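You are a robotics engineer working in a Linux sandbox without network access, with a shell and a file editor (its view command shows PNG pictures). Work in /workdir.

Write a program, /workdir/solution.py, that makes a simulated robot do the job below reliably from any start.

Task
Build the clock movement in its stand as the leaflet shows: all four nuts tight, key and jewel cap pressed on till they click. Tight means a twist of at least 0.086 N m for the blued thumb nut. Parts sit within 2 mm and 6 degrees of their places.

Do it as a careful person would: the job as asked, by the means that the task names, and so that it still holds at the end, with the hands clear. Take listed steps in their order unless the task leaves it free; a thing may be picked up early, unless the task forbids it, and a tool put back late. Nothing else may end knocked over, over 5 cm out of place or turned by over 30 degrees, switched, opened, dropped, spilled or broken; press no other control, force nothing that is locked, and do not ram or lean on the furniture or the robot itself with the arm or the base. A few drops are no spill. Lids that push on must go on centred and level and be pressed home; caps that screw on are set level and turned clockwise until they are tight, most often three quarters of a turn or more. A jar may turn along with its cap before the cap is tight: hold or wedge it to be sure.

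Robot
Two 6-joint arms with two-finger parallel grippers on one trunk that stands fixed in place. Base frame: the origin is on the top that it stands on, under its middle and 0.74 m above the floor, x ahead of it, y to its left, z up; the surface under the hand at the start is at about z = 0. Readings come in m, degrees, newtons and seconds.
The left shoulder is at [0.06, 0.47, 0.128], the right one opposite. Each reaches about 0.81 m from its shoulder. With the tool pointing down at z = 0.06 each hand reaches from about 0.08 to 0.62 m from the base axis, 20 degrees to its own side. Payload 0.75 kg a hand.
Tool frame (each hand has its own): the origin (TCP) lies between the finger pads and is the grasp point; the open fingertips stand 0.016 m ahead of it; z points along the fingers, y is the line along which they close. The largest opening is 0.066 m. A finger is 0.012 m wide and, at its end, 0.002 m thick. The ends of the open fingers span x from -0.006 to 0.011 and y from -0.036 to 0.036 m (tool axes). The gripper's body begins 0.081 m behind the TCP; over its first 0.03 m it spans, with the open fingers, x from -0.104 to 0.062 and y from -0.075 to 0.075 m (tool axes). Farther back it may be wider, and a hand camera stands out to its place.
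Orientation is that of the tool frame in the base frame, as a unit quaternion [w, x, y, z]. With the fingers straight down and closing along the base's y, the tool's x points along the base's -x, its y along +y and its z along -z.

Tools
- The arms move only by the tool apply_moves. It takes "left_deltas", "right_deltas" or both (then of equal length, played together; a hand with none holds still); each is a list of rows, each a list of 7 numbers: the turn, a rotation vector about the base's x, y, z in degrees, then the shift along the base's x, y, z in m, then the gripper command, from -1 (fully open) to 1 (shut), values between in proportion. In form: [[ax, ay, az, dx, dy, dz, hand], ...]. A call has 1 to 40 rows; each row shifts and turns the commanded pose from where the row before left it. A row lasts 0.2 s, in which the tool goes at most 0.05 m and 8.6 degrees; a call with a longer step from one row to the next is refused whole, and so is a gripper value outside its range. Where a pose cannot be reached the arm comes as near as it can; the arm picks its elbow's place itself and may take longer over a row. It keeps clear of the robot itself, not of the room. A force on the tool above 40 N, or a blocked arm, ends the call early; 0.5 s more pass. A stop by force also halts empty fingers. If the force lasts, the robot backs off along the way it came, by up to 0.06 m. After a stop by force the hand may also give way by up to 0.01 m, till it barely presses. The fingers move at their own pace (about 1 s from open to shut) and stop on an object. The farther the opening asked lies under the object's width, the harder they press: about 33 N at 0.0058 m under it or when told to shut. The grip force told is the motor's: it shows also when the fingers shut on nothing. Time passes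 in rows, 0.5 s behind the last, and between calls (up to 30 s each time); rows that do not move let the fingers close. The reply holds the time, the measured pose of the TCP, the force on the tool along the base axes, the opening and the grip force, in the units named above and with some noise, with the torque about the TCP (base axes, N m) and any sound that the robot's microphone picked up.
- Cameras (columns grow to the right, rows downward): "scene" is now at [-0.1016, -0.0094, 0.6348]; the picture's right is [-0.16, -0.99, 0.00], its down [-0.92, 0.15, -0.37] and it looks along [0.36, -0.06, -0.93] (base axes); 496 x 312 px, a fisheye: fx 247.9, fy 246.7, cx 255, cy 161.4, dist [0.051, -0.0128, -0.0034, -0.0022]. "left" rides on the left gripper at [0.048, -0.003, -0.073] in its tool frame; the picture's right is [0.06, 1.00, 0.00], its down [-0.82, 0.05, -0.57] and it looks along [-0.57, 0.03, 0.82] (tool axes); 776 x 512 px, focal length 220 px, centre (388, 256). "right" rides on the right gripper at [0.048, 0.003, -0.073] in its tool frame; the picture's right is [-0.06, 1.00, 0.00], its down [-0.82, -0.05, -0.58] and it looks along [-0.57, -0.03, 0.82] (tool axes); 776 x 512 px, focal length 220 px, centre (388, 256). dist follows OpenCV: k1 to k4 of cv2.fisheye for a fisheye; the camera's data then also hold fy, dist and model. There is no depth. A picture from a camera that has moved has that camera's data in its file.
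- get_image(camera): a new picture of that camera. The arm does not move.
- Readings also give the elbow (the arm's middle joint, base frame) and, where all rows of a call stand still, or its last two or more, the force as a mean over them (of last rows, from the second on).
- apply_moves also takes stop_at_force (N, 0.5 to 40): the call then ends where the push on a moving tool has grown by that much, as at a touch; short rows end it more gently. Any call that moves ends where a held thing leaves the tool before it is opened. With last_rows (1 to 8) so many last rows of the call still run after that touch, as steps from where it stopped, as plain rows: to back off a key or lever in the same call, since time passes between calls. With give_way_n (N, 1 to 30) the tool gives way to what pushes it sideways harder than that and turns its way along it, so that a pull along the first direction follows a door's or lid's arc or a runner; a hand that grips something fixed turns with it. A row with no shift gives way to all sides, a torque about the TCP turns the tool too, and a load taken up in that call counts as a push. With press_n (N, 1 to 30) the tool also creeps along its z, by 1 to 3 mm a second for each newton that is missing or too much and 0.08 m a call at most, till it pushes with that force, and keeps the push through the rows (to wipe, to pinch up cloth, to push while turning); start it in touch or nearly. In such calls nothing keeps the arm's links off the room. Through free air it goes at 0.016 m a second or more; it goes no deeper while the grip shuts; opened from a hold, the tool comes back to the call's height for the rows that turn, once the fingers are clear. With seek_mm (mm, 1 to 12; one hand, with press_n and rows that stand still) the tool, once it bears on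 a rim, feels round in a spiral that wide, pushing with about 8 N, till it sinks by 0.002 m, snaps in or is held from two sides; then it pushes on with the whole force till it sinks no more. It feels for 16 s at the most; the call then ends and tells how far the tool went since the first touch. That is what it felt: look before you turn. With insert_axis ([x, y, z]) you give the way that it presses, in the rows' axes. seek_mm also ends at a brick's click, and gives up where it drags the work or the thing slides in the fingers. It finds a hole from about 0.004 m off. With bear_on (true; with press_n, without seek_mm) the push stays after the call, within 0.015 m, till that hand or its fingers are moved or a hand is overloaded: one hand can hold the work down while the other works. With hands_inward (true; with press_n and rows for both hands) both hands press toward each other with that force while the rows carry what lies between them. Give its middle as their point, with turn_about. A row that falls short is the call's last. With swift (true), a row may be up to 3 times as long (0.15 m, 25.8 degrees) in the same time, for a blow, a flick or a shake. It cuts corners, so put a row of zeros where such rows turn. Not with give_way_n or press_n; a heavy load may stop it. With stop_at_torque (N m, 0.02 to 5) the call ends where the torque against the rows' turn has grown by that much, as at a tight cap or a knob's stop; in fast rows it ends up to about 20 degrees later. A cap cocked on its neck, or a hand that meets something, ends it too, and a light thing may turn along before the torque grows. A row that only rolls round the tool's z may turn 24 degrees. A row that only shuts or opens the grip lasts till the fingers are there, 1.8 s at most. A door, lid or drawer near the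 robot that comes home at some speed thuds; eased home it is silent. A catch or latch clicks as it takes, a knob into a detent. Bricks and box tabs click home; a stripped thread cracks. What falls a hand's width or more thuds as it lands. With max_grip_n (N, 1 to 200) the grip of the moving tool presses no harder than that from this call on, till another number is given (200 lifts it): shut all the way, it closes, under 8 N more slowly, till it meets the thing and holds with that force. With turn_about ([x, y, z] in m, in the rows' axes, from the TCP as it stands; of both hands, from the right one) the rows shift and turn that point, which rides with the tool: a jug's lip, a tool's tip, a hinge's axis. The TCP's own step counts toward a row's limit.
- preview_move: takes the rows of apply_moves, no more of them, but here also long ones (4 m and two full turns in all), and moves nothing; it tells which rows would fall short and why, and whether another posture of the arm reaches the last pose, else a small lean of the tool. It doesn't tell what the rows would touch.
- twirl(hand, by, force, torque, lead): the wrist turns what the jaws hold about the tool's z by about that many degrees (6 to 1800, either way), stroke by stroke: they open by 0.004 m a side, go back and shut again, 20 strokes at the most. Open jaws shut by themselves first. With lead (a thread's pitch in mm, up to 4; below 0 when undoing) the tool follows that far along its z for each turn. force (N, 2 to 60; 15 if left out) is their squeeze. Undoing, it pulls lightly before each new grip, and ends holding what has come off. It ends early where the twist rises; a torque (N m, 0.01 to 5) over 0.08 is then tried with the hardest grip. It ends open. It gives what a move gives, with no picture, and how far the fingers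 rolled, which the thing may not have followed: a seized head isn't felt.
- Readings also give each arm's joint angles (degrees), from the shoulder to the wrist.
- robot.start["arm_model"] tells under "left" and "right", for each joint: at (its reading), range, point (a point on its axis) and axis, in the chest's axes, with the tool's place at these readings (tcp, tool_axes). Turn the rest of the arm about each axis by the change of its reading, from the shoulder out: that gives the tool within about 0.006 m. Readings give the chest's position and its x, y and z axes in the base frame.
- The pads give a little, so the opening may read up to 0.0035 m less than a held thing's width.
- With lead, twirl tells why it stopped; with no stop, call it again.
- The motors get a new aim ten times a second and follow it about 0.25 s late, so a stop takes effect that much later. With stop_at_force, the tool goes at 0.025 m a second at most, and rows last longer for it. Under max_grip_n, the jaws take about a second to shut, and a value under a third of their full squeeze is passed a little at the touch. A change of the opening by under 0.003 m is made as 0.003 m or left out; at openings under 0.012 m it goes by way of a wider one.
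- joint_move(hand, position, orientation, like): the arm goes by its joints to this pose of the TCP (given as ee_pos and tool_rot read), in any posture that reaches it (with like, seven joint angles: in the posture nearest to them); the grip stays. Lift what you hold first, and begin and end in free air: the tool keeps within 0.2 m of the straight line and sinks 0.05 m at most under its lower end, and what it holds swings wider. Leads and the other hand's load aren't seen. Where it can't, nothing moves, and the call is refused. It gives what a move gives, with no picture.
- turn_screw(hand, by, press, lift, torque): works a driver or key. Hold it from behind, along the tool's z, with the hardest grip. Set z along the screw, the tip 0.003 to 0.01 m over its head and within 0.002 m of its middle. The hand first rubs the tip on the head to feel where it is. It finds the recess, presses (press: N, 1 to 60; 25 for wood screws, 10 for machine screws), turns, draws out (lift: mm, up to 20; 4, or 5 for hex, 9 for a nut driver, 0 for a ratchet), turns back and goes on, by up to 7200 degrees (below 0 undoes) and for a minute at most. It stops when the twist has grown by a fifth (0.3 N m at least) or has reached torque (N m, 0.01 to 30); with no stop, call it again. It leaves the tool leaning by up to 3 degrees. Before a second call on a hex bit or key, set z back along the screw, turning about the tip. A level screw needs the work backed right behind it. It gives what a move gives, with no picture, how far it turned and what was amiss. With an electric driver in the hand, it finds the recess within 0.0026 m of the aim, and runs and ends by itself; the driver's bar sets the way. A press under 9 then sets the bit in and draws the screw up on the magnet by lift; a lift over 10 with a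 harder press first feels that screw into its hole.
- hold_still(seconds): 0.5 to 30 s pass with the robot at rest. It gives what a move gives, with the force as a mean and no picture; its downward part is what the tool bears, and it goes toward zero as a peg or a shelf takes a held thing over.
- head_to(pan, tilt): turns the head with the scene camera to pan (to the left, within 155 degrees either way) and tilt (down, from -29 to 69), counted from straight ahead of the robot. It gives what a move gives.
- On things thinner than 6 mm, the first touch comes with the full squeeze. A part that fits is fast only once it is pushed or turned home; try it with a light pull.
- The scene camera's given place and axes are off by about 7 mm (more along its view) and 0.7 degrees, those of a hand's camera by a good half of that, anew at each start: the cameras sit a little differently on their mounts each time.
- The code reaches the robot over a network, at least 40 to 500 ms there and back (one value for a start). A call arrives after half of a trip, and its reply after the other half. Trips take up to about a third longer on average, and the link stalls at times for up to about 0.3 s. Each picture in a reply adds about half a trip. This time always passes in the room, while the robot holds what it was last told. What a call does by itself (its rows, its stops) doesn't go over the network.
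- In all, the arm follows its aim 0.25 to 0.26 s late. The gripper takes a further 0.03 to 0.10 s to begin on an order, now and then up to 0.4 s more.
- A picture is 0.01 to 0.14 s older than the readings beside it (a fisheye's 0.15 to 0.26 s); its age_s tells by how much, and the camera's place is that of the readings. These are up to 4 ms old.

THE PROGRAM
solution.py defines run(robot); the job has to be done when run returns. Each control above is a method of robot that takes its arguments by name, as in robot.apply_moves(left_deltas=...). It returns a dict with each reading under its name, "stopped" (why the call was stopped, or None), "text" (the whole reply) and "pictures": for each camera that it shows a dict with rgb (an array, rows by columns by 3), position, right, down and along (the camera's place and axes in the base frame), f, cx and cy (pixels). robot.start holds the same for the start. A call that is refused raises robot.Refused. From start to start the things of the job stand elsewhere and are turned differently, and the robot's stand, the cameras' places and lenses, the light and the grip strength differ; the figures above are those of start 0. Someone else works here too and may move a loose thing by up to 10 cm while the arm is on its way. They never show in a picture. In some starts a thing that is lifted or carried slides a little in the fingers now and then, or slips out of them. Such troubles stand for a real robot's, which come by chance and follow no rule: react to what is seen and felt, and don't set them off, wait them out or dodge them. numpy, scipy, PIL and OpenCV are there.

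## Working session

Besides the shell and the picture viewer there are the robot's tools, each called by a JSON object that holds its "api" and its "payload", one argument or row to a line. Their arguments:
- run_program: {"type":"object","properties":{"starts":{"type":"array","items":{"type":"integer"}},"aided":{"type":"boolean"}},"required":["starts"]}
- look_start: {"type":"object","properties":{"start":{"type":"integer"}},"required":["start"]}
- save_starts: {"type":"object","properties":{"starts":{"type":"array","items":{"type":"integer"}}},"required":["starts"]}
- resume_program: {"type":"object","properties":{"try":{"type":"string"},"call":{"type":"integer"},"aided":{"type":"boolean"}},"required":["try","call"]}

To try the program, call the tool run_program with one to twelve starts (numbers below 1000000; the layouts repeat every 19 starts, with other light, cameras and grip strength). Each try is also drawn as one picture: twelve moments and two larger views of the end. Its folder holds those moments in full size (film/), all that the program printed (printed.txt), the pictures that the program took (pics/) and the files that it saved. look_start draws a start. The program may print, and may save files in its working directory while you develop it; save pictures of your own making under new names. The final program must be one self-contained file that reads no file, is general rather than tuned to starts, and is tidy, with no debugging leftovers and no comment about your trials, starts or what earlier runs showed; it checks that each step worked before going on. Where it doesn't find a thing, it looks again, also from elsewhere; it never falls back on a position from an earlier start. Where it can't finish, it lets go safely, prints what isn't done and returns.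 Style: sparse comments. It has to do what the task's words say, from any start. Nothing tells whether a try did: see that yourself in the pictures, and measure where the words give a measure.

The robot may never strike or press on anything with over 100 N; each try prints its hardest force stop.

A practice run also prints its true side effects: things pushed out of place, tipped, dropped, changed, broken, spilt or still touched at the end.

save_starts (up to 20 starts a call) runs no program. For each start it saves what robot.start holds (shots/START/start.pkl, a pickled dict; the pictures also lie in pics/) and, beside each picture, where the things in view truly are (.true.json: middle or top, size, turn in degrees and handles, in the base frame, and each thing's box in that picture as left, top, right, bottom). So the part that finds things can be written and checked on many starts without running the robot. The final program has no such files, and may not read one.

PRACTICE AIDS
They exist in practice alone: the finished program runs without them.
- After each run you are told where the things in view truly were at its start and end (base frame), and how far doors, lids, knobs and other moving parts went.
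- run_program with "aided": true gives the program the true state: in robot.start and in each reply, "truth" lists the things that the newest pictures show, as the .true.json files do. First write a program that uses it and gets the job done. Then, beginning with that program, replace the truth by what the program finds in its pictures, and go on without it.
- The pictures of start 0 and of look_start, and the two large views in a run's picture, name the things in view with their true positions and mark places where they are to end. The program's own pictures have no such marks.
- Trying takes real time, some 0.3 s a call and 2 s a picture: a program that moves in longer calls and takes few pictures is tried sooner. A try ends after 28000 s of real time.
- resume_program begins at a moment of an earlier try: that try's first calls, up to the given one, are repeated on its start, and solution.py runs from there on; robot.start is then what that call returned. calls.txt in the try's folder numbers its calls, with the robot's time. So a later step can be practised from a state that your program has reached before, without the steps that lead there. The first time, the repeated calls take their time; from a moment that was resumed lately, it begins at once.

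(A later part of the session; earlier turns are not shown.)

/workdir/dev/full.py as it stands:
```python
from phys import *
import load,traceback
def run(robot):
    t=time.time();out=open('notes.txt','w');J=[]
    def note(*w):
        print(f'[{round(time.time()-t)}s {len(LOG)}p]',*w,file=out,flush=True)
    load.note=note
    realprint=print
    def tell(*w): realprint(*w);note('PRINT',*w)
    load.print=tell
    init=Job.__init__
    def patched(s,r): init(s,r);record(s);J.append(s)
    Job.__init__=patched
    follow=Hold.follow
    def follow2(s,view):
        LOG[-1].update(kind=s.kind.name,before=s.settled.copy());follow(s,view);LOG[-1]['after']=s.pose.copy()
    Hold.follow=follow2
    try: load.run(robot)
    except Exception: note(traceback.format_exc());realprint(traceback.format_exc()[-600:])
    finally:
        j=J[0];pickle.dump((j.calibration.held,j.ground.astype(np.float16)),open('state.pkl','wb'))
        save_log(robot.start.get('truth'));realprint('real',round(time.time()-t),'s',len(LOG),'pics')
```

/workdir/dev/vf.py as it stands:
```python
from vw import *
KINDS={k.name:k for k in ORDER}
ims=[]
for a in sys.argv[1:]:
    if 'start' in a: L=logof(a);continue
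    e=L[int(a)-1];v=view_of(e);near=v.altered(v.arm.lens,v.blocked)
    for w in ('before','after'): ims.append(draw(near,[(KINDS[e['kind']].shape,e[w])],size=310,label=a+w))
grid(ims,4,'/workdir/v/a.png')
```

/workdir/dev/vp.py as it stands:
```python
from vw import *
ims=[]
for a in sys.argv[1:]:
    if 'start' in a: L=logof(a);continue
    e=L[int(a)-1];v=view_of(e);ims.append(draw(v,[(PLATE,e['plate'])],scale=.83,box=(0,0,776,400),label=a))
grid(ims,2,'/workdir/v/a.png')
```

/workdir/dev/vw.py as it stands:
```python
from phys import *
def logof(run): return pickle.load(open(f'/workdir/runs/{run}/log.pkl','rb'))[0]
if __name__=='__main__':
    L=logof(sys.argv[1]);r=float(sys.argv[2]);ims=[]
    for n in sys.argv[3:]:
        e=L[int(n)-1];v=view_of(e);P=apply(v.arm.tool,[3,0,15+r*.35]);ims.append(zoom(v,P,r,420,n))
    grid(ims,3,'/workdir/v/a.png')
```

```bash
cd /workdir; awk 'NR%5==0' /tmp/mon.txt | head; echo; n(){ cut -c1-170 runs/028_start$1/notes.txt; }; echo == 6; n 6 | sed -n '/winding key at/,$p' | head -60; echo == 14; n 14 | sed -n '/winding key at/,$p' | grep -v peck | head -30
```

```text
23:04:20 2638 5.34 25
23:09:20 3400 0.57 25
23:14:20 2879 0.54 21
23:19:20 2370 0.18 17
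23:24:20 2373 0.18 17
23:29:21 1823 0.22 13
23:34:21 1905 0.50 13
23:39:21 372 0.04 1
23:44:21 316 0.00 1
23:21:52 2374 0.15 17

== 6
[1514s 202p] winding key at [125. 180.   5.] tilt 91 right 90 -62 cost 7.8 direct
[1516s 203p]    sight 0.57 [-0.6  0.1 -0.5  0.6  0.4 -1.9]
[1517s 204p]    sight 0.55 [-0.8 -0.1 -0.2  0.1 -0.4  0.4]
[1521s 204p]    reach [ 0.4 -0.  -0.   0.5  1.5  1.5] 0.4
[1523s 205p]    follow 0.09 0.32 [-0.3 34.9  1.6] [-1.6 -0.2  7.2] [0.05 0.15 0.14 0.11 0.3  0.15 0.14 0.32 0.11]
[1527s 206p]    follow 0 0.33 [ 0.1 -0.2 -0.2] [-0. -0. -0.] [0.33 0.33 0.32 0.33 0.32 0.32 0.31 0.28 0.3 ]
[1529s 207p]    follow 0 0.31 [-0.1 -0.   0.5] [0.1 0.  0. ] [0.31 0.31 0.32 0.31 0.35 0.32 0.13 0.21 0.24]
[1531s 208p]    follow 0 0.31 [ 0.1  0.  -0.4] [ 0. -0.  0.] [0.31 0.31 0.31 0.31 0.32 0.18 0.12 0.31 0.28]
[1532s 208p]    peck -4.2 [ 0.2 -0.  -0.4 -0.5  0.  -0. ] 0.0
[1532s 208p]    peck -2.4 [-0.1 -0.  -0.2 -0.6 -0.8  0. ] 0.5
[1533s 208p]    peck -0.0 [ 0.1 -0.  -0.2  0.6  0.3 -0. ] -1.5
[1533s 208p]    peck 0.2 [ 0.1 -0.  -0.2  0.7  0.4 -0. ] -2.2
[1533s 208p]    peck 0.4 [ 0.1 -0.  -0.2  0.7  0.4 -0. ] -3.2
[1534s 208p]    peck 0.5 [ 0.1 -0.  -0.2  0.7  0.4 -0. ] -4.6
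[1534s 208p]    peck 2.0 [ 0.2 -0.   0.1  0.7  0.  -0. ] -7.2
[1534s 208p]    peck 2.0 [ 0.2 -0.   0.3  0.7 -0.1 -0. ] -3.1
[1535s 208p]    peck 6.8 [-0.2 -0.1 -0.1 -0.1 -0.9 -0. ] -4.2
[1535s 208p]    lower [-1.   0.   4.2] -4.2 [-0.8  0.9  0.2]
[1535s 208p]    lower [-1.6  0.2  4.1] -1.2 [-0.8  1.4  3.2]
[1535s 208p]    lower [-1.4  0.2  1.7] -0.7 [0.7 3.3 3.8]
[1536s 208p]    lower [-1.6 -0.8  0.1] 1.5 [-0.2  3.1  6. ]
[1540s 209p]    inspect 0.11 0.42 [-0.5 -0.6 77.1 -0.3  0.1 10.1] [0.11 0.11 0.1  0.1  0.09 0.09]
[1543s 210p]    inspect 0.22 0.55 [ -0.9  -0.6 145.2   0.    0.2   4.5] [0.22 0.21 0.2  0.2  0.2  0.19]
[1546s 211p]    inspect 0.22 0.57 [ 0.3  0.9  0.   0.1 -0.1  7.2] [0.22 0.22 0.2  0.2  0.18 0.17]
[1549s 212p]    inspect 0.27 0.51 [  0.5   1.5 164.4   0.1  -0.1   6.8] [0.27 0.26 0.25 0.25 0.25 0.21]
[1549s 212p] PRINT Trying again: the winding key is not on its pin.
[1587s 221p] PRINT Stopped: the plate was not found. Not done: winding key.
== 14
[1991s 241p] winding key at [154. 359.   6.] tilt 90 left 270 55 cost 10.1 direct
[1993s 242p]    sight 0.82 [ 1.  -0.2 -0.1  0.4 -0.3  0.1]
[1995s 243p]    sight 0.8 [ 1.3 -0.2  0.  -0.   0.1  0.3]
[1998s 243p]    reach [-0.2 -0.   0.2  0.4 -0.3  0.1] 6.6
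[2001s 244p]    follow 0.09 0.68 [-0.1 -3.2  0.5] [-7.  -0.1  6.5] [0.59 0.39 0.43 0.41 0.66 0.68 0.67 0.51 0.7 ]
[2005s 245p]    follow 0 0.65 [ 0.2  0.2 -0.8] [0.  0.  0.1] [0.65 0.66 0.66 0.64 0.64 0.63 0.64 0.64 0.63]
[2009s 246p]    follow 0 0.62 [-0. -0. -0.] [ 0.  0. -0.] [0.62 0.62 0.62 0.62 0.61 0.64 0.62 0.64 0.6 ]
[2013s 246p]    lower [-0.7  0.   7.9] -0.9 [-0.2  5.9  2.5]
[2013s 246p]    lower [0.7 0.5 2.7] 0.2 [-1.  -2.   3.6]
[2014s 246p]    lower [0.8 0.6 0.2] 0.0 [ 0.  -1.8  3.4]
[2019s 247p]    inspect 0.23 0.5 [-0.2  0.3 64.9 -0.  -0.1 -1. ] [0.23 0.22 0.22 0.2  0.2  0.16]
[2023s 248p]    inspect 0.21 0.49 [-0.2 -0.2  6.2 -0.1  0.2  6. ] [0.21 0.2  0.2  0.19 0.19 0.17]
[2026s 249p]    inspect 0.21 0.51 [ 0.1  0.2 77.5 -0.1  0.   0.1] [0.21 0.2  0.19 0.18 0.17 0.14]
[2029s 250p]    inspect 0.33 0.51 [  0.    0.4 158.3   0.1   0.2   7.7] [0.33 0.33 0.31 0.3  0.3  0.29]
[2029s 250p] PRINT Trying again: the winding key is not on its pin.
[2071s 260p] PRINT Stopped: the plate was not found. Not done: winding key.
```

```bash
cd /workdir; python dev/vp.py 028_start6 204 205 208 210 028_start14 243 244 246 248
```

```text
(no output)
```

View /workdir/v/a.png

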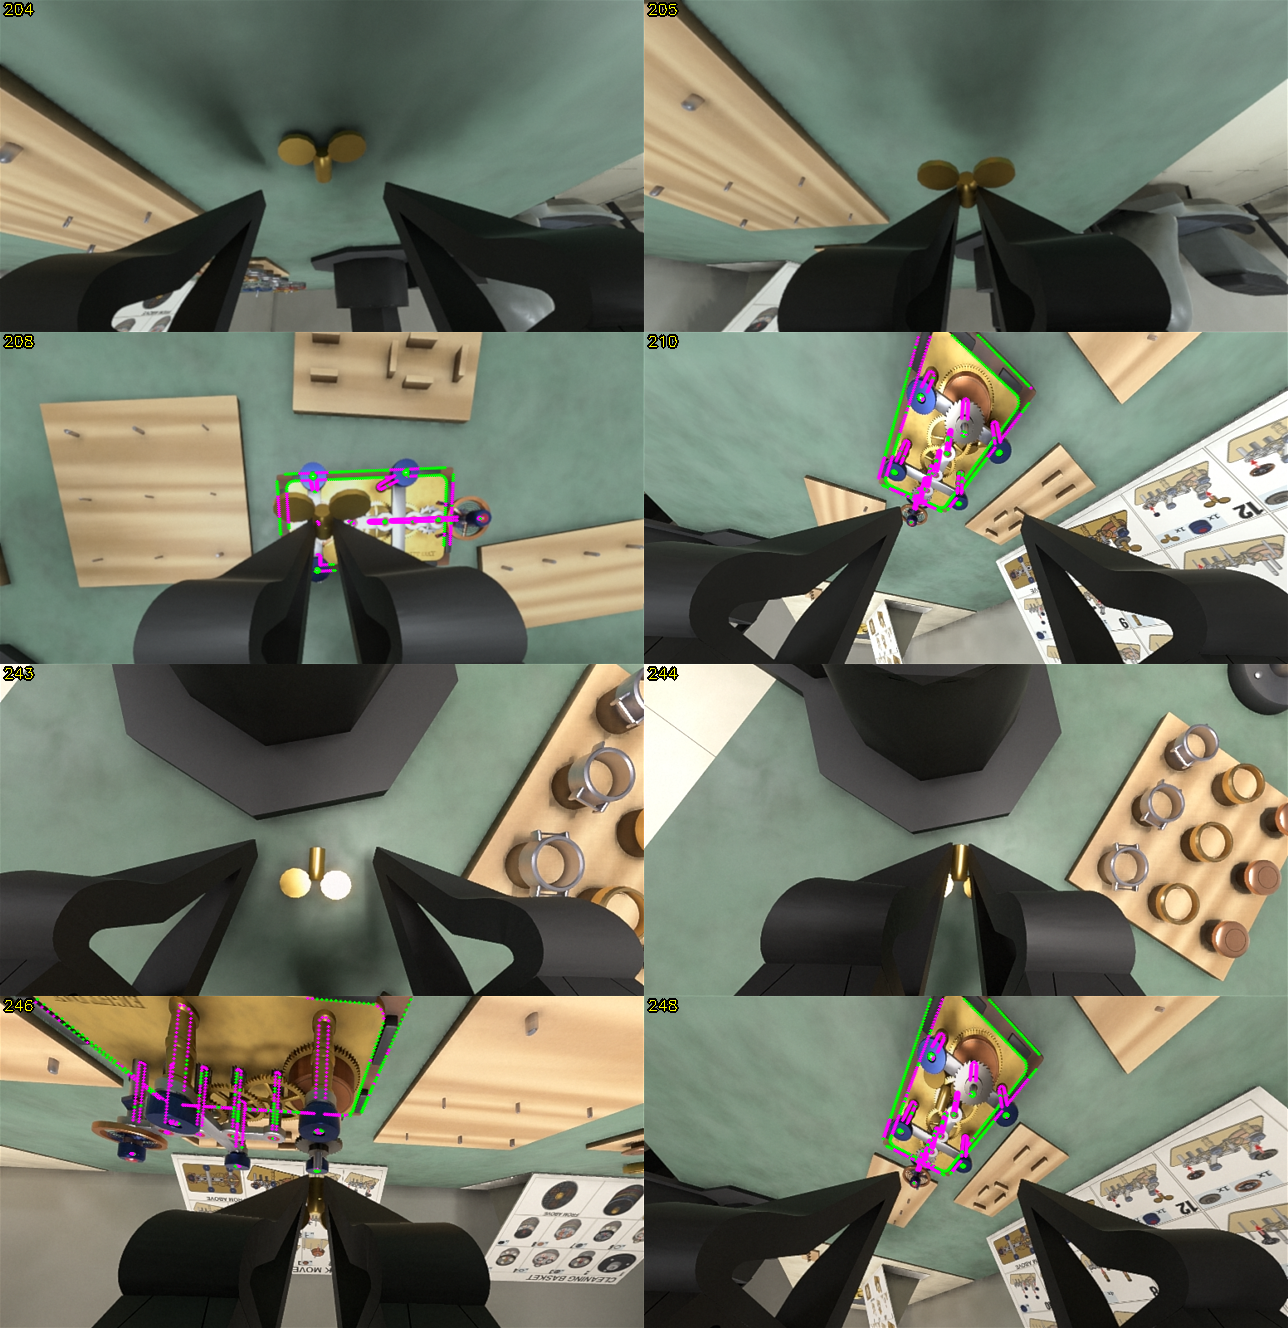

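```bash
cd /workdir; python dev/vf.py 028_start6 205 208 028_start14 244 246 028_start7 $(grep -n '' runs/028_start7/notes.txt | sed -n '/pallet anchor at/,$p' | grep follow | head -4 | sed 's/.* \([0-9]*\)p\].*/\1/' | xargs); sed -n '/pallet anchor at/,$p' runs/028_start7/notes.txt | cut -c1-150 | head -70
```

```text
[581s 91p] pallet anchor at [381. 261.  18.] tilt 0 left 15 32 cost 8.4 direct
[584s 92p]    sight 0.74 [ 0.   0.1 -0.   0.1 -0.7 -0.2]
[585s 93p]    sight 0.74 [ 0.1  0.2  0.2  0.4 -0.1 -0.6]
[591s 93p]    reach [ 0.1  0.1  0.1 -0.3  0.7 -0.2] 3.6
[594s 94p]    follow 0.045 0.3 [ -1.8 -16.8  -4.6] [0.1 0.5 0.2] [0.21 0.29 0.3  0.28 0.23 0.25 0.29 0.27 0.28]
[599s 95p]    follow 0.045 0.35 [-1.2 -7.8 -3.4] [0.1 0.4 0.1] [0.27 0.33 0.35 0.34 0.33 0.32 0.33 0.27 0.33]
[607s 96p]    follow 0.045 0.34 [-0.9 -2.8 -1.7] [0.  0.1 0.1] [0.29 0.26 0.28 0.34 0.26 0.3  0.32 0.33 0.2 ]
[612s 96p]    peck -22.9 [ 18.2   4.8  -5.3   2.9 -25.9   3.4] 3.0
[612s 96p]    peck -23.0 [ 18.2   4.8  -5.3   2.9 -26.    3.4] 3.0
[612s 96p]    peck -22.8 [ 18.2   4.8  -5.3   3.  -26.    3.4] 2.0
[613s 96p]    peck -22.8 [ 18.2   4.8  -5.3   3.  -26.    3.4] 3.0
[613s 96p]    peck -22.7 [ 18.1   4.7  -5.3   3.1 -26.    3.3] 2.6
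[613s 96p]    peck -22.7 [ 18.1   4.7  -5.3   3.1 -26.1   3.3] 3.0
[614s 96p]    peck -22.7 [ 18.1   4.7  -5.3   3.1 -26.    3.3] 1.8
[614s 96p]    peck -22.7 [ 18.1   4.7  -5.3   3.2 -26.    3.3] 2.2
[614s 96p]    peck -28.8 [ 18.5   4.9  -5.2   3.3 -26.4   3.5] 2.2
[615s 96p]    peck -27.7 [ 18.2   4.8  -5.4   3.2 -26.6   3.4] 1.4
[615s 96p]    peck -26.7 [ 18.1   4.8  -5.4   3.5 -26.9   3.3] 1.5
[615s 96p]    peck -26.6 [ 18.1   4.8  -5.4   3.6 -26.9   3.3] 3.0
[616s 96p]    peck -26.4 [ 18.1   4.8  -5.4   3.6 -26.9   3.3] 1.5
[616s 96p]    peck -26.1 [ 18.1   4.8  -5.4   3.6 -26.9   3.3] 1.9
[617s 96p]    peck -25.9 [ 18.    4.7  -5.5   3.7 -26.9   3.3] 2.2
[617s 96p]    peck -25.8 [ 18.    4.7  -5.5   3.7 -27.    3.3] 1.9
[617s 96p]    peck -25.4 [ 17.7   4.8  -5.4   3.9 -27.7   3.2] 0.3
[618s 96p]    peck -25.4 [ 17.7   4.8  -5.3   4.  -27.7   3.2] 0.3
[618s 96p]    peck -25.5 [ 17.7   4.8  -5.3   4.  -27.7   3.2] 0.9
[618s 96p]    peck -25.5 [ 17.7   4.8  -5.3   4.  -27.8   3.2] 1.5
[619s 96p]    peck -25.6 [ 17.7   4.8  -5.3   4.  -27.7   3.2] 0.6
[619s 96p]    peck -25.6 [ 17.7   4.8  -5.3   4.  -27.7   3.2] 1.4
[619s 96p]    peck -25.6 [ 17.7   4.8  -5.3   4.  -27.6   3.2] 1.1
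[620s 96p]    peck -25.6 [ 17.7   4.8  -5.3   4.1 -27.6   3.2] 0.9
[622s 97p]    follow 0 0.27 [0.1 0.6 0.4] [-0.   0.1 -0. ] [0.27 0.29 0.29 0.24 0.33 0.31 0.22 0.25 0.24]
[627s 98p]    follow 0 0.29 [-0.2 -0.7 -0.2] [-0.1  0.1 -0. ] [0.29 0.31 0.32 0.23 0.37 0.25 0.31 0.27 0.32]
[632s 98p]    peck -21.2 [ 15.4   4.4  -4.2   7.3 -34.4   2.6] 2.0
[632s 98p]    peck -21.0 [ 15.4   4.4  -4.2   7.3 -34.4   2.6] 1.5
[633s 98p]    peck -20.9 [ 15.4   4.4  -4.2   7.4 -34.4   2.6] 1.4
[633s 98p]    peck -20.6 [ 15.4   4.4  -4.2   7.3 -34.3   2.6] 2.0
[633s 98p]    peck -20.5 [ 15.4   4.4  -4.2   7.3 -34.3   2.6] 2.2
[634s 98p]    peck -20.9 [ 15.4   4.5  -4.2   7.3 -34.3   2.6] 1.2
[634s 98p]    peck -20.8 [ 15.4   4.5  -4.2   7.3 -34.4   2.6] 2.0
[635s 98p]    peck -20.7 [ 15.4   4.5  -4.2   7.3 -34.3   2.6] 1.6
[635s 98p]    peck -20.7 [ 15.4   4.5  -4.2   7.3 -34.2   2.6] 2.0
[635s 98p]    peck -20.6 [ 15.4   4.5  -4.2   7.3 -34.2   2.6] 1.6
[636s 98p]    peck -20.5 [ 15.4   4.5  -4.2   7.3 -34.2   2.6] 1.2
[636s 98p]    peck -20.4 [ 15.4   4.5  -4.2   7.3 -34.2   2.6] 0.8
[636s 98p]    peck -20.3 [ 15.4   4.5  -4.2   7.3 -34.2   2.6] 0.8
[637s 98p]    peck -20.3 [ 15.4   4.5  -4.2   7.3 -34.2   2.6] 1.8
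[637s 98p]    peck -20.1 [ 15.2   4.5  -4.3   7.4 -34.3   2.6] 1.2
[637s 98p]    peck -20.0 [ 15.2   4.5  -4.3   7.4 -34.2   2.6] 1.5
[638s 98p]    peck -20.0 [ 15.2   4.5  -4.3   7.3 -34.1   2.6] 0.7
[638s 98p]    peck -19.9 [ 15.2   4.5  -4.3   7.3 -34.1   2.6] 2.2
[639s 98p]    peck -19.8 [ 15.2   4.5  -4.3   7.3 -34.1   2.6] 2.2
[639s 98p]    peck -19.8 [ 15.2   4.5  -4.3   7.3 -34.1   2.6] 1.8
[639s 98p]    peck -19.7 [ 15.2   4.5  -4.3   7.3 -34.1   2.6] 1.2
[640s 98p]    peck -19.6 [ 15.2   4.5  -4.3   7.3 -34.1   2.6] 1.8
[640s 98p]    peck -19.5 [ 15.2   4.5  -4.3   7.3 -34.1   2.6] 1.0
[641s 98p]    peck -11.2 [ 14.5   4.2  -4.2   7.6 -34.7   2.4] 0.5
[643s 99p]    follow 0 0.3 [ 0.2 -0.2  1.1] [-0.  -0.1 -0. ] [0.3  0.29 0.26 0.3  0.27 0.28 0.32 0.31 0.28]
[649s 100p]    follow 0.045 0.33 [-0.1 -6.7 -1.2] [0.3 0.1 0.2] [0.27 0.33 0.32 0.3  0.36 0.31 0.32 0.33 0.14]
[653s 100p]    peck -22.6 [ 22.5   5.5  -4.5   7.2 -35.3   4.1] -0.4
[654s 100p]    peck -22.6 [ 22.5   5.5  -4.5   7.3 -35.3   4.1] 0.9
[654s 100p]    peck -22.5 [ 22.5   5.5  -4.5   7.3 -35.3   4.1] -0.1
[654s 100p]    peck -22.5 [ 22.5   5.5  -4.5   7.3 -35.3   4.1] 0.6
[655s 100p]    peck -22.4 [ 22.5   5.5  -4.5   7.3 -35.3   4.1] -0.5
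[655s 100p]    peck -22.4 [ 22.5   5.5  -4.5   7.4 -35.3   4.1] -0.5
[655s 100p]    peck -22.3 [ 22.5   5.5  -4.5   7.4 -35.3   4.1] -0.3
[656s 100p]    peck -22.3 [ 22.5   5.5  -4.5   7.4 -35.3   4.1] -0.5
[656s 100p]    peck -22.4 [ 22.5   5.5  -4.5   7.1 -35.2   4.1] -0.6
[656s 100p]    peck -22.4 [ 22.3   5.5  -4.5   7.1 -35.2   4.1] -0.7
[657s 100p]    peck -22.4 [ 22.3   5.5  -4.5   7.1 -35.2   4.1] 0.5
```

View /workdir/v/a.png

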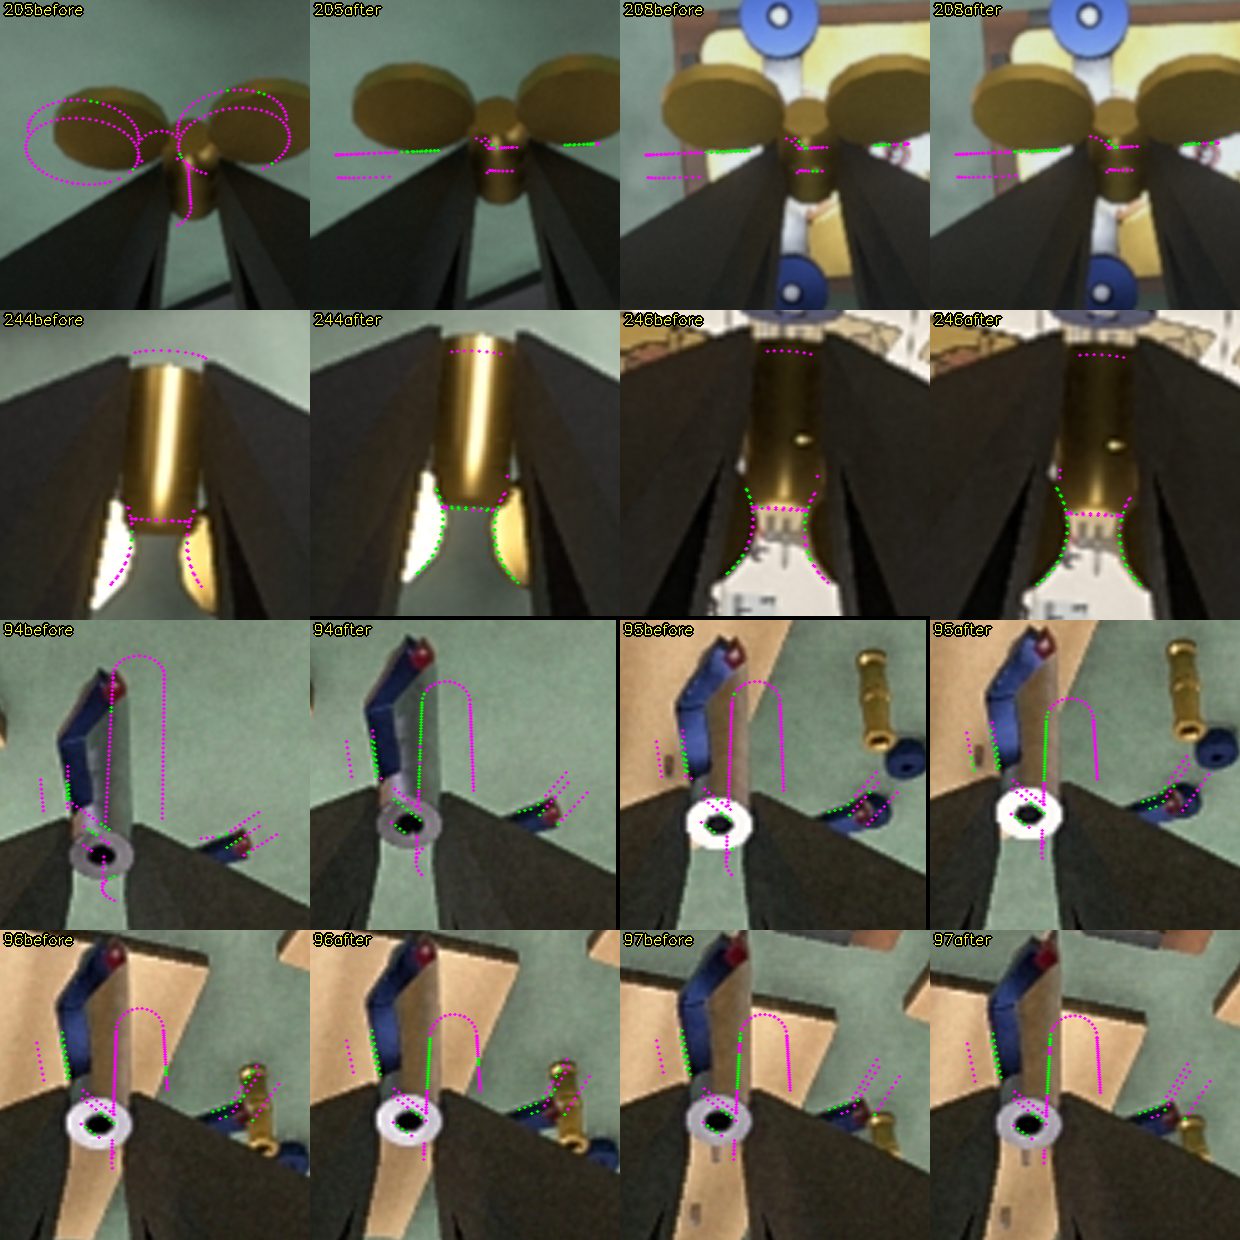

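```bash
cd /workdir; wc src/*.py; cat solution.py; ls dev; ls runs | tail -20
```

```text
   104    305   2453 src/a_geom.py
   287   1880  14524 src/b_vision.py
   190   1035   8551 src/c_arm.py
   164   1135   8302 src/d_shapes.py
   129    819   6570 src/e_calib.py
   177   1065   7745 src/f_plan.py
   173   1030   8726 src/g_map.py
   125   1015   7312 src/g_recog.py
   168    786   7504 src/h_bench.py
    80    520   4371 src/i_scout.py
   356   1811  16444 src/j_hand.py
   248   1277  11783 src/k_job.py
  2201  12678 104285 total
import sys;sys.path.insert(0,'/workdir/dev')
from full import run
__pycache__
a1.py
a2.py
a3.py
a4.py
a5.py
a6.py
c1.pkl
c1.py
c2.py
c3.py
c4.pkl
c4.py
cal_6.pkl
data.py
edit.py
ex.py
exp010.py
full.py
kin.py
load.py
mon.sh
offline.py
old.py
phys.py
plot.py
rig.py
t1.py
vf.py
vp.py
vw.py
024_start21
024_start22
024_start23
024_start30
024_start31
024_start33
025_start50
025_start52
026_start6
026_start7
027_start11
027_start2
027_start6
027_start7
028_start11
028_start14
028_start3
028_start4
028_start6
028_start7
```

```bash
cd /workdir; cat src/j_hand.py
```

```text
NUT_PITCH = 0.7
PINCH = TIP - [0, 0, 2.5]
PECKS = [(0, 0), (0, 0), (0.9, 0), (-0.9, 0), (0, 0.9), (0, -0.9), (1.6, 0), (-1.6, 0)]


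def note(*words):
    print(*words)


class Hold:
    """A part in the fingers and its pose in the tool's frame."""

    def __init__(self, plan, part):
        self.plan, self.arm, self.part, self.kind = plan, plan.arm, part, part.kind
        self.pose = self.settled = inverse(self.arm.tool) @ part.pose

    @property
    def where(self):
        return self.arm.tool @ self.pose

    def check(self):
        if self.arm.width < self.plan.grasp.width - 4.5:
            self.part.pose = self.where
            raise Mishap(f"the {self.kind.name} is not in the fingers")

    def follow(self, view):
        """Measures the part's pose in the fingers anew; it may have swivelled, spun or slid."""
        self.check()
        near, shape, slides = view.altered(self.arm.lens, view.blocked), self.kind.shape, lattice(9, 0.6)[:, [0, 2, 1]]

        def refined(where, turns, shifts):
            carry = lever(PINCH - where[:3, 3])
            return fit(shape, [near], where, carry.T @ spread(turns, shifts) @ carry, reaches=(3, 2.5, 2, 1.5, 1.5))

        turned = [pose(rot_y(lean), PINCH - rot_y(lean) @ PINCH) @ self.settled for lean in range(-42, 43, 3)]
        if self.kind in (ANCHOR, KEY):
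            turned += [self.settled @ pose(rot_z(spin)) for spin in range(-90, 91, 8)]
        scores = np.array([scan(shape, [near], where, slides) for where in turned])
        in_place = scores[:, np.linalg.norm(slides, axis=1) < 0.7].max(1)
        tries = [(0, refined(self.settled, (0.7, 1, 1.5), 0.35))]
        tries += [(0.045, refined(turned[k], (1, 5, 4), 0.35)) for k in np.argsort(-in_place)[:3]]
        tries += [(0.09, refined(shifted(turned[k], slides[scores[k].argmax()]), (2, 3, 3), (1.5, 0.5, 1.5)))
                  for k in np.argsort(-scores.max(1))[:5]]
        usual = tries[0][1].seen + 1e-3
        doubt, found = max(tries, key=lambda pair: (pair[1].score - 0.3) * min(pair[1].seen / usual, 1.1) - pair[0])
        note('   follow', doubt, round(found.score, 2), gap(found.pose, self.pose)[:3].round(1), (apply(found.pose @ inverse(self.pose), PINCH) - PINCH).round(1), np.round([f.score for _, f in tries], 2))
        self.pose = found.pose
        if doubt:
            self.settled = found.pose

    def tool_for(self, where):
        """The tool's pose that puts the part there; a round part may be spun."""
        planned = where @ pose(rot_z(self.plan.spin))
        if self.kind.period:
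            return planned @ inverse(self.pose)
        axes = (planned @ self.plan.grasp.tool @ self.pose)[:3, :3]
        return pose(swing(axes[:, 2], where[:3, 2]) @ axes, where[:3, 3]) @ inverse(self.pose)


class Descent:
    """Lowers a hand in small steps and tells from the motors' effort when it bears on something."""

    def __init__(self, arm):
        self.arm, self.free = arm, []

    @property
    def load(self):
        return self.arm.force[2] - np.median(self.free[-4:]) if self.free else 0.0

    def step(self, miss, down, gain=0.55, clear=False):
        step, before = np.r_[miss[:5] * gain, -down], self.arm.read[2, 3]
        n = int(max(abs(down) / 2, norm(step[3:]) / 8, norm(step[:3]) / 4)) + 1
        self.arm.rows([step / n] * n + [STILL])
        if clear and before - self.arm.read[2, 3] > 0.7:
            self.free.append(self.arm.force[2])

    def reach(self, target, aside=0.8, above=0.6, tries=12):
        """Comes down on a pose from a little above it."""
        for _ in range(tries):
            miss = gap(target, self.arm.tool)
            height, centred = -miss[5], norm(miss[3:5]) < aside and norm(miss[:3]) < 1.2
            if centred and height < above or self.load > 8:
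                break
            down = 0 if height < above or height < 4 and norm(miss[3:5]) > 2 else min(0.6 * height + 0.4, 6)
            self.step(miss, down, clear=height > 3)
        return gap(target, self.arm.tool)

    def ease(self):
        if self.load > 3:
            self.step(STILL, -min(self.load, 10))


class Hands(Scout):
    """Taking parts, putting them on their pins, tightening and pressing."""

    hold = None

    def seat_pose(self, seat, plate=None):
        return (self.plate if plate is None else plate) @ pose(None, seat[:3])

    def sight(self, part, views, reach):
        """Finds a loose part again near where it was."""
        shape, offsets = part.kind.shape, lattice(reach, 0.8)
        start = shifted(part.pose, offsets[scan(shape, views, part.pose, offsets).argmax()])
        prior = spread((0.3, 0.3, 4), (10, 10, 1)) if part.tilt < 3 else spread(3, (10, 10, 2))
        found = fit(shape, views, start, prior)
        note('   sight', round(found.score, 2), gap(found.pose, part.pose).round(1))
        if found.score < 0.42:
            raise Mishap(f"the {part.kind.name} is not where it was")
        part.pose = found.pose

    def take_hold(self, part, plan, seat=None):
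        """Closes the fingers on a loose part, or on one that is on this seat's pin."""
        arm, grasp = plan.arm, plan.grasp
        part.pose = part.squared()
        clear = max(part.cloud()[:, 2].max(), PLATE_TOP + seat[3] if seat else 0) - apply(part.pose, grasp.point)[2]
        self.park(self.other(arm))
        arm.grip, views = -1.0, []
        if not self.travel(arm, shifted(part.pose @ grasp.tool, UP * (clear + 40))):
            raise Mishap(f"the {part.kind.name} was not reached")
        for reach in (14, 2):
            views.append(self.look(arm))
            if seat:
                part.pose = self.locate_plate(views[-1]) @ inverse(self.plate) @ plan.source
            else:
                self.sight(part, views, reach)
            if reach > 2:
                arm.line(shifted(part.pose @ grasp.tool, UP * (clear + 10)), speed=8)
        target = part.pose @ grasp.tool
        arm.set_opening(plan.opening)
        descent = Descent(arm)
        descent.reach(shifted(target, UP * (clear + 2)), 1.5, 3)
        miss = descent.reach(target)
        for _ in range(2):
            if part.kind is ANCHOR and miss[5] > 1:
                arm.lift(8)
                miss = descent.reach(target, tries=20)
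        note('   reach', miss.round(1), round(descent.load, 1))
        descent.ease()
        if norm(miss[3:]) > 4:
            raise Mishap(f"the fingers did not get down beside the {part.kind.name}")
        arm.set_opening(0)
        self.hold = Hold(plan, part)
        self.hold.check()
        return self.hold

    def pick(self, part, plan):
        hold = self.take_hold(part, plan)
        self.parts.remove(part)
        hold.arm.lift(50)
        hold.follow(self.look(hold.arm))
        return hold

    def set_down(self, hold, where):
        arm = hold.arm
        self.hover(hold, hold.tool_for(shifted(where, UP * 45)))
        hold.follow(self.look(arm))
        descent = Descent(arm)
        for height in (20, 4, -1):
            descent.reach(hold.tool_for(shifted(where, UP * height)), 1.5, 1.5)
        descent.ease()
        self.let_go(hold)
        if hold.part.tilt < 8:
            self.parts.append(hold.part)
        else:
            self.search([hold.kind], hold.part.middle)

    def locate_plate(self, view):
        plate = self.learn_from(view)
        if plate is None:
            raise Mishap("the plate was not seen")
        return plate

    def aim(self, hold):
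        """Measures the held part and, if it shows, the plate in one picture."""
        view = self.look(hold.arm)
        hold.follow(view)
        return self.learn_from(view.without(apply(hold.where, hold.kind.cloud)))

    def hover(self, hold, tool):
        if not self.travel(hold.arm, tool, 175):
            hold.check()
            raise Mishap("the way was not free")

    def thread(self, hold, seat):
        """Pecks at the pin's top until the part has gone over it; returns the seat as it is seen from here."""
        arm, rise, plate = hold.arm, seat[3] - seat[2], None
        over = hold.tool_for(shifted(self.seat_pose(seat), UP * (rise + 22)))
        self.calibration.commit(0.7)
        hidden = hold.plan.grasp.pitch < -30
        if hidden:
            self.hover(hold, shifted(over, UP * 15 - 85 * unit(over[:3, 2] * [1, 1, 0])))
            plate = self.aim(hold)
            arm.go(shifted(over, UP * 15), over, speed=12)
        else:
            self.hover(hold, over)
        for offset in PECKS:
            descent = Descent(arm)
            for height in (8, 3):
                seen = self.aim(hold)
                plate = plate if seen is None or hidden else seen
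                if plate is None:
                    raise Mishap("the plate was not seen")
                goal = shifted(self.seat_pose(seat, plate), rot_z(heading(arm.tool[:3, 0])) @ [*offset, 0])
                descent.reach(hold.tool_for(goal @ pose(None, UP * (rise + height))), 1.0, 1.5)
            for _ in range(24):
                hold.check()
                depth = rise - (inverse(goal) @ hold.where)[2, 3]
                miss = gap(hold.tool_for(goal @ pose(None, UP * (rise - depth))), arm.tool)
                note('   peck', round(depth, 1), miss.round(1), round(descent.load, 1))
                if depth > hold.kind.entry:
                    return goal, descent
                if descent.load > 7:
                    break
                descent.step(miss, 1.6 * (norm(miss[3:5]) < 0.8 or depth > 0.5), 0.5, depth < -2)
            arm.lift(depth + 12, 15)
        raise Mishap(f"the {hold.kind.name} did not go on its pin")

    def lower(self, hold, goal, descent):
        """Lowers the part till it bears; returns how far it still stands above its seat."""
        heights = [np.inf, (inverse(goal) @ hold.where)[2, 3]]
        for _ in range(20):
            note('   lower', (inverse(goal) @ hold.where)[:3, 3].round(1), round(descent.load, 1), hold.arm.force)
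            if descent.load > (7 if heights[-2] - heights[-1] < 0.8 else 15) or heights[-1] < 0.3:
                break
            descent.step(STILL, np.clip(heights[-1], 2, 7))
            heights.append((inverse(goal) @ hold.where)[2, 3])
        descent.ease()
        return heights[-1]

    def put_on(self, hold, seat):
        for _ in range(3):
            height = self.lower(hold, *self.thread(hold, seat))
            hold.check()
            if height < 6.5:
                return self.let_go(hold)
            hold.arm.lift(seat[3] - seat[2] - height + 15, 10)
        raise Mishap(f"the {hold.kind.name} does not go down its pin")

    def let_go(self, hold):
        arm = hold.arm
        hold.part.pose, self.hold = hold.where, None
        arm.set_opening(hold.plan.release)
        back = shifted(arm.tool, UP * 10 - 18 * arm.tool[:3, 2])
        arm.go(shifted(arm.tool, UP * 10), back, arm.raised(back, back[2, 3] + 22), speed=7, within=15)
        arm.set_opening(66)

    def inspect(self, arm, kind, seat):
        """The part on its pin as (height above its seat, turn) from where the hand is, or None if it is not seen there."""
        view = self.look(arm)
        goal, fits = self.seat_pose(seat, self.locate_plate(view)), []
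        for height in np.arange(0, seat[3] - seat[2], 2.0):
            shape = kind.shape.joined(self.built, -np.array(seat[:3]) - UP * height)
            spins = range(0, kind.period, 6) if kind in (ANCHOR, KEY) else [0]
            starts = [goal @ pose(rot_z(spin), UP * height) for spin in spins]
            for start in sorted(starts, key=lambda where: -scan(shape, [view], where, np.zeros((1, 3)))[0])[:2]:
                fits.append(fit(shape, [view], start, spread((1, 1, 6), (0.3, 0.3, 1.5)), reaches=(2.5, 2, 1.5, 1.5)))
        found = max(fits, key=lambda f: f.score * min(1, f.seen / 0.2))
        miss = gap(inverse(goal) @ found.pose, np.eye(4))
        note('   inspect', round(found.score, 2), round(found.seen, 2), miss.round(1), np.round(sorted(f.score for f in fits)[::-1][:12:2], 2))
        return (miss[5], wrap(miss[2], kind.period) if kind.period else 0.0) if found.score > 0.36 else None

    def hand_over(self, point, rolls):
        """The arm and upright pose that suit work at this point best; rolls gives the tool's headings."""
        options = []
        for arm in self.arms:
            for yaw in rolls:
                tool = pose(self.plate[:3, :3] @ hand_axes(yaw), point)
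                effort = strain(arm, tool)
                if effort is not None:
                    options.append((effort, len(options), arm, tool))
        if not options:
            raise Unfinished("the movement is out of reach")
        return min(options)[2:]

    def tighten(self, seat, height):
        """Runs a nut down stroke by stroke; True once the twist has risen."""
        arm, tool = self.hand_over(apply(self.seat_pose(seat), UP * (height + 21)), range(0, 360, 10))
        self.park(self.other(arm))
        arm.grip = -1.0
        self.travel(arm, arm.raised(tool, tool[2, 3] + 35))
        self.calibration.commit(0.7)
        goal = self.seat_pose(seat, self.locate_plate(self.look(arm)))
        arm.set_opening(30)
        descent = Descent(arm)
        descent.reach(shifted(tool, UP * 16), 1.5, 3)
        arm.true_axis(np.array([140, 0, -140]) * arm.side)
        upright = pose(swing(arm.tool[:3, 2], -goal[:3, 2]) @ arm.tool[:3, :3], apply(goal, UP * (height + 23)))
        descent.reach(upright)
        done = False
        for _ in range(16):
            point = apply(goal, UP * (max(height, 0) + 21))
            turned = self.stroke(arm, point, 70 if height > 1.6 else 20)
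            height -= turned / 360 * NUT_PITCH
            done = turned < 280 and self.tight(arm, point)
            if done:
                break
        arm.centre(point, 1.5, 3)
        arm.lift(45)
        arm.set_opening(66)
        return arm, done

    def stroke(self, arm, point, step):
        """Turns a nut clockwise until the wrist's range ends or the nut holds back, and rolls back open."""
        arm.centre(point)
        arm.set_opening(0)
        turned, width = 0, arm.width
        while turned < 280:
            before = arm.tool[:3, 3]
            free = arm.roll(step, stop_at_torque=0.12)
            walked = norm((arm.tool[:3, 3] - before)[:2])
            if not free or arm.torque[2] > 0.13 or arm.width < width - 1.2 or walked > 1.6 + step / 70:
                break
            turned += step
        note('   stroke', turned, (arm.tool[:3, 3] - point).round(1), arm.width, arm.torque[2], arm.stopped)
        arm.set_opening(30)
        arm.centre(point, 1.5, 3)
        arm.roll(-140 - arm.side * arm.q[5])
        return turned

    def tight(self, arm, point):
        """Turns on slowly with the hardest grip and tells whether the nut resists."""
        arm.centre(point, 0.5)
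        arm.set_opening(0)
        twists, width = [0.0], arm.width
        for _ in range(14):
            arm.rows([np.r_[arm.axis * 3, 0, 0, 0]] + [STILL] * 3)
            twists.append(arm.torque[2])
            if np.mean(twists[-2:]) > 0.18 or arm.width < width - 1.4:
                break
        note('   twists', np.array(twists), arm.width, width)
        arm.set_opening(30)
        return max(np.convolve(twists, [0.5, 0.5])) > 0.13

    def press(self, kind, seat, height):
        """Presses a part with the shut fingertips until it clicks."""
        arm, tool = self.hand_over(apply(self.seat_pose(seat), UP * (height + kind.crown + TIP[2])),
                                   (90, 270) if kind.period else kind.headings)
        self.park(self.other(arm))
        self.travel(arm, arm.raised(tool, tool[2, 3] + 35))
        self.calibration.commit(0.7)
        goal = self.seat_pose(seat, self.locate_plate(self.look(arm)))
        arm.set_opening(0)
        tool = pose(tool[:3, :3], apply(goal, UP * (height + kind.crown)) - tool[:3, :3] @ TIP)
        descent = Descent(arm)
        descent.reach(shifted(tool, UP * 14), 1.5, 3)
        descent.reach(shifted(tool, UP * 1), 0.6)
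        for _ in range(16):
            descent.step(gap(tool, arm.tool), 4, 0.3)
            heard = self.clicked
            note('   press', gap(arm.tool, tool).round(1), round(descent.load, 1), arm.force, heard, arm.stopped)
            if heard or arm.stopped or arm.force[2] > 32:
                break
        arm.lift(45)
        arm.set_opening(66)
        return arm
```

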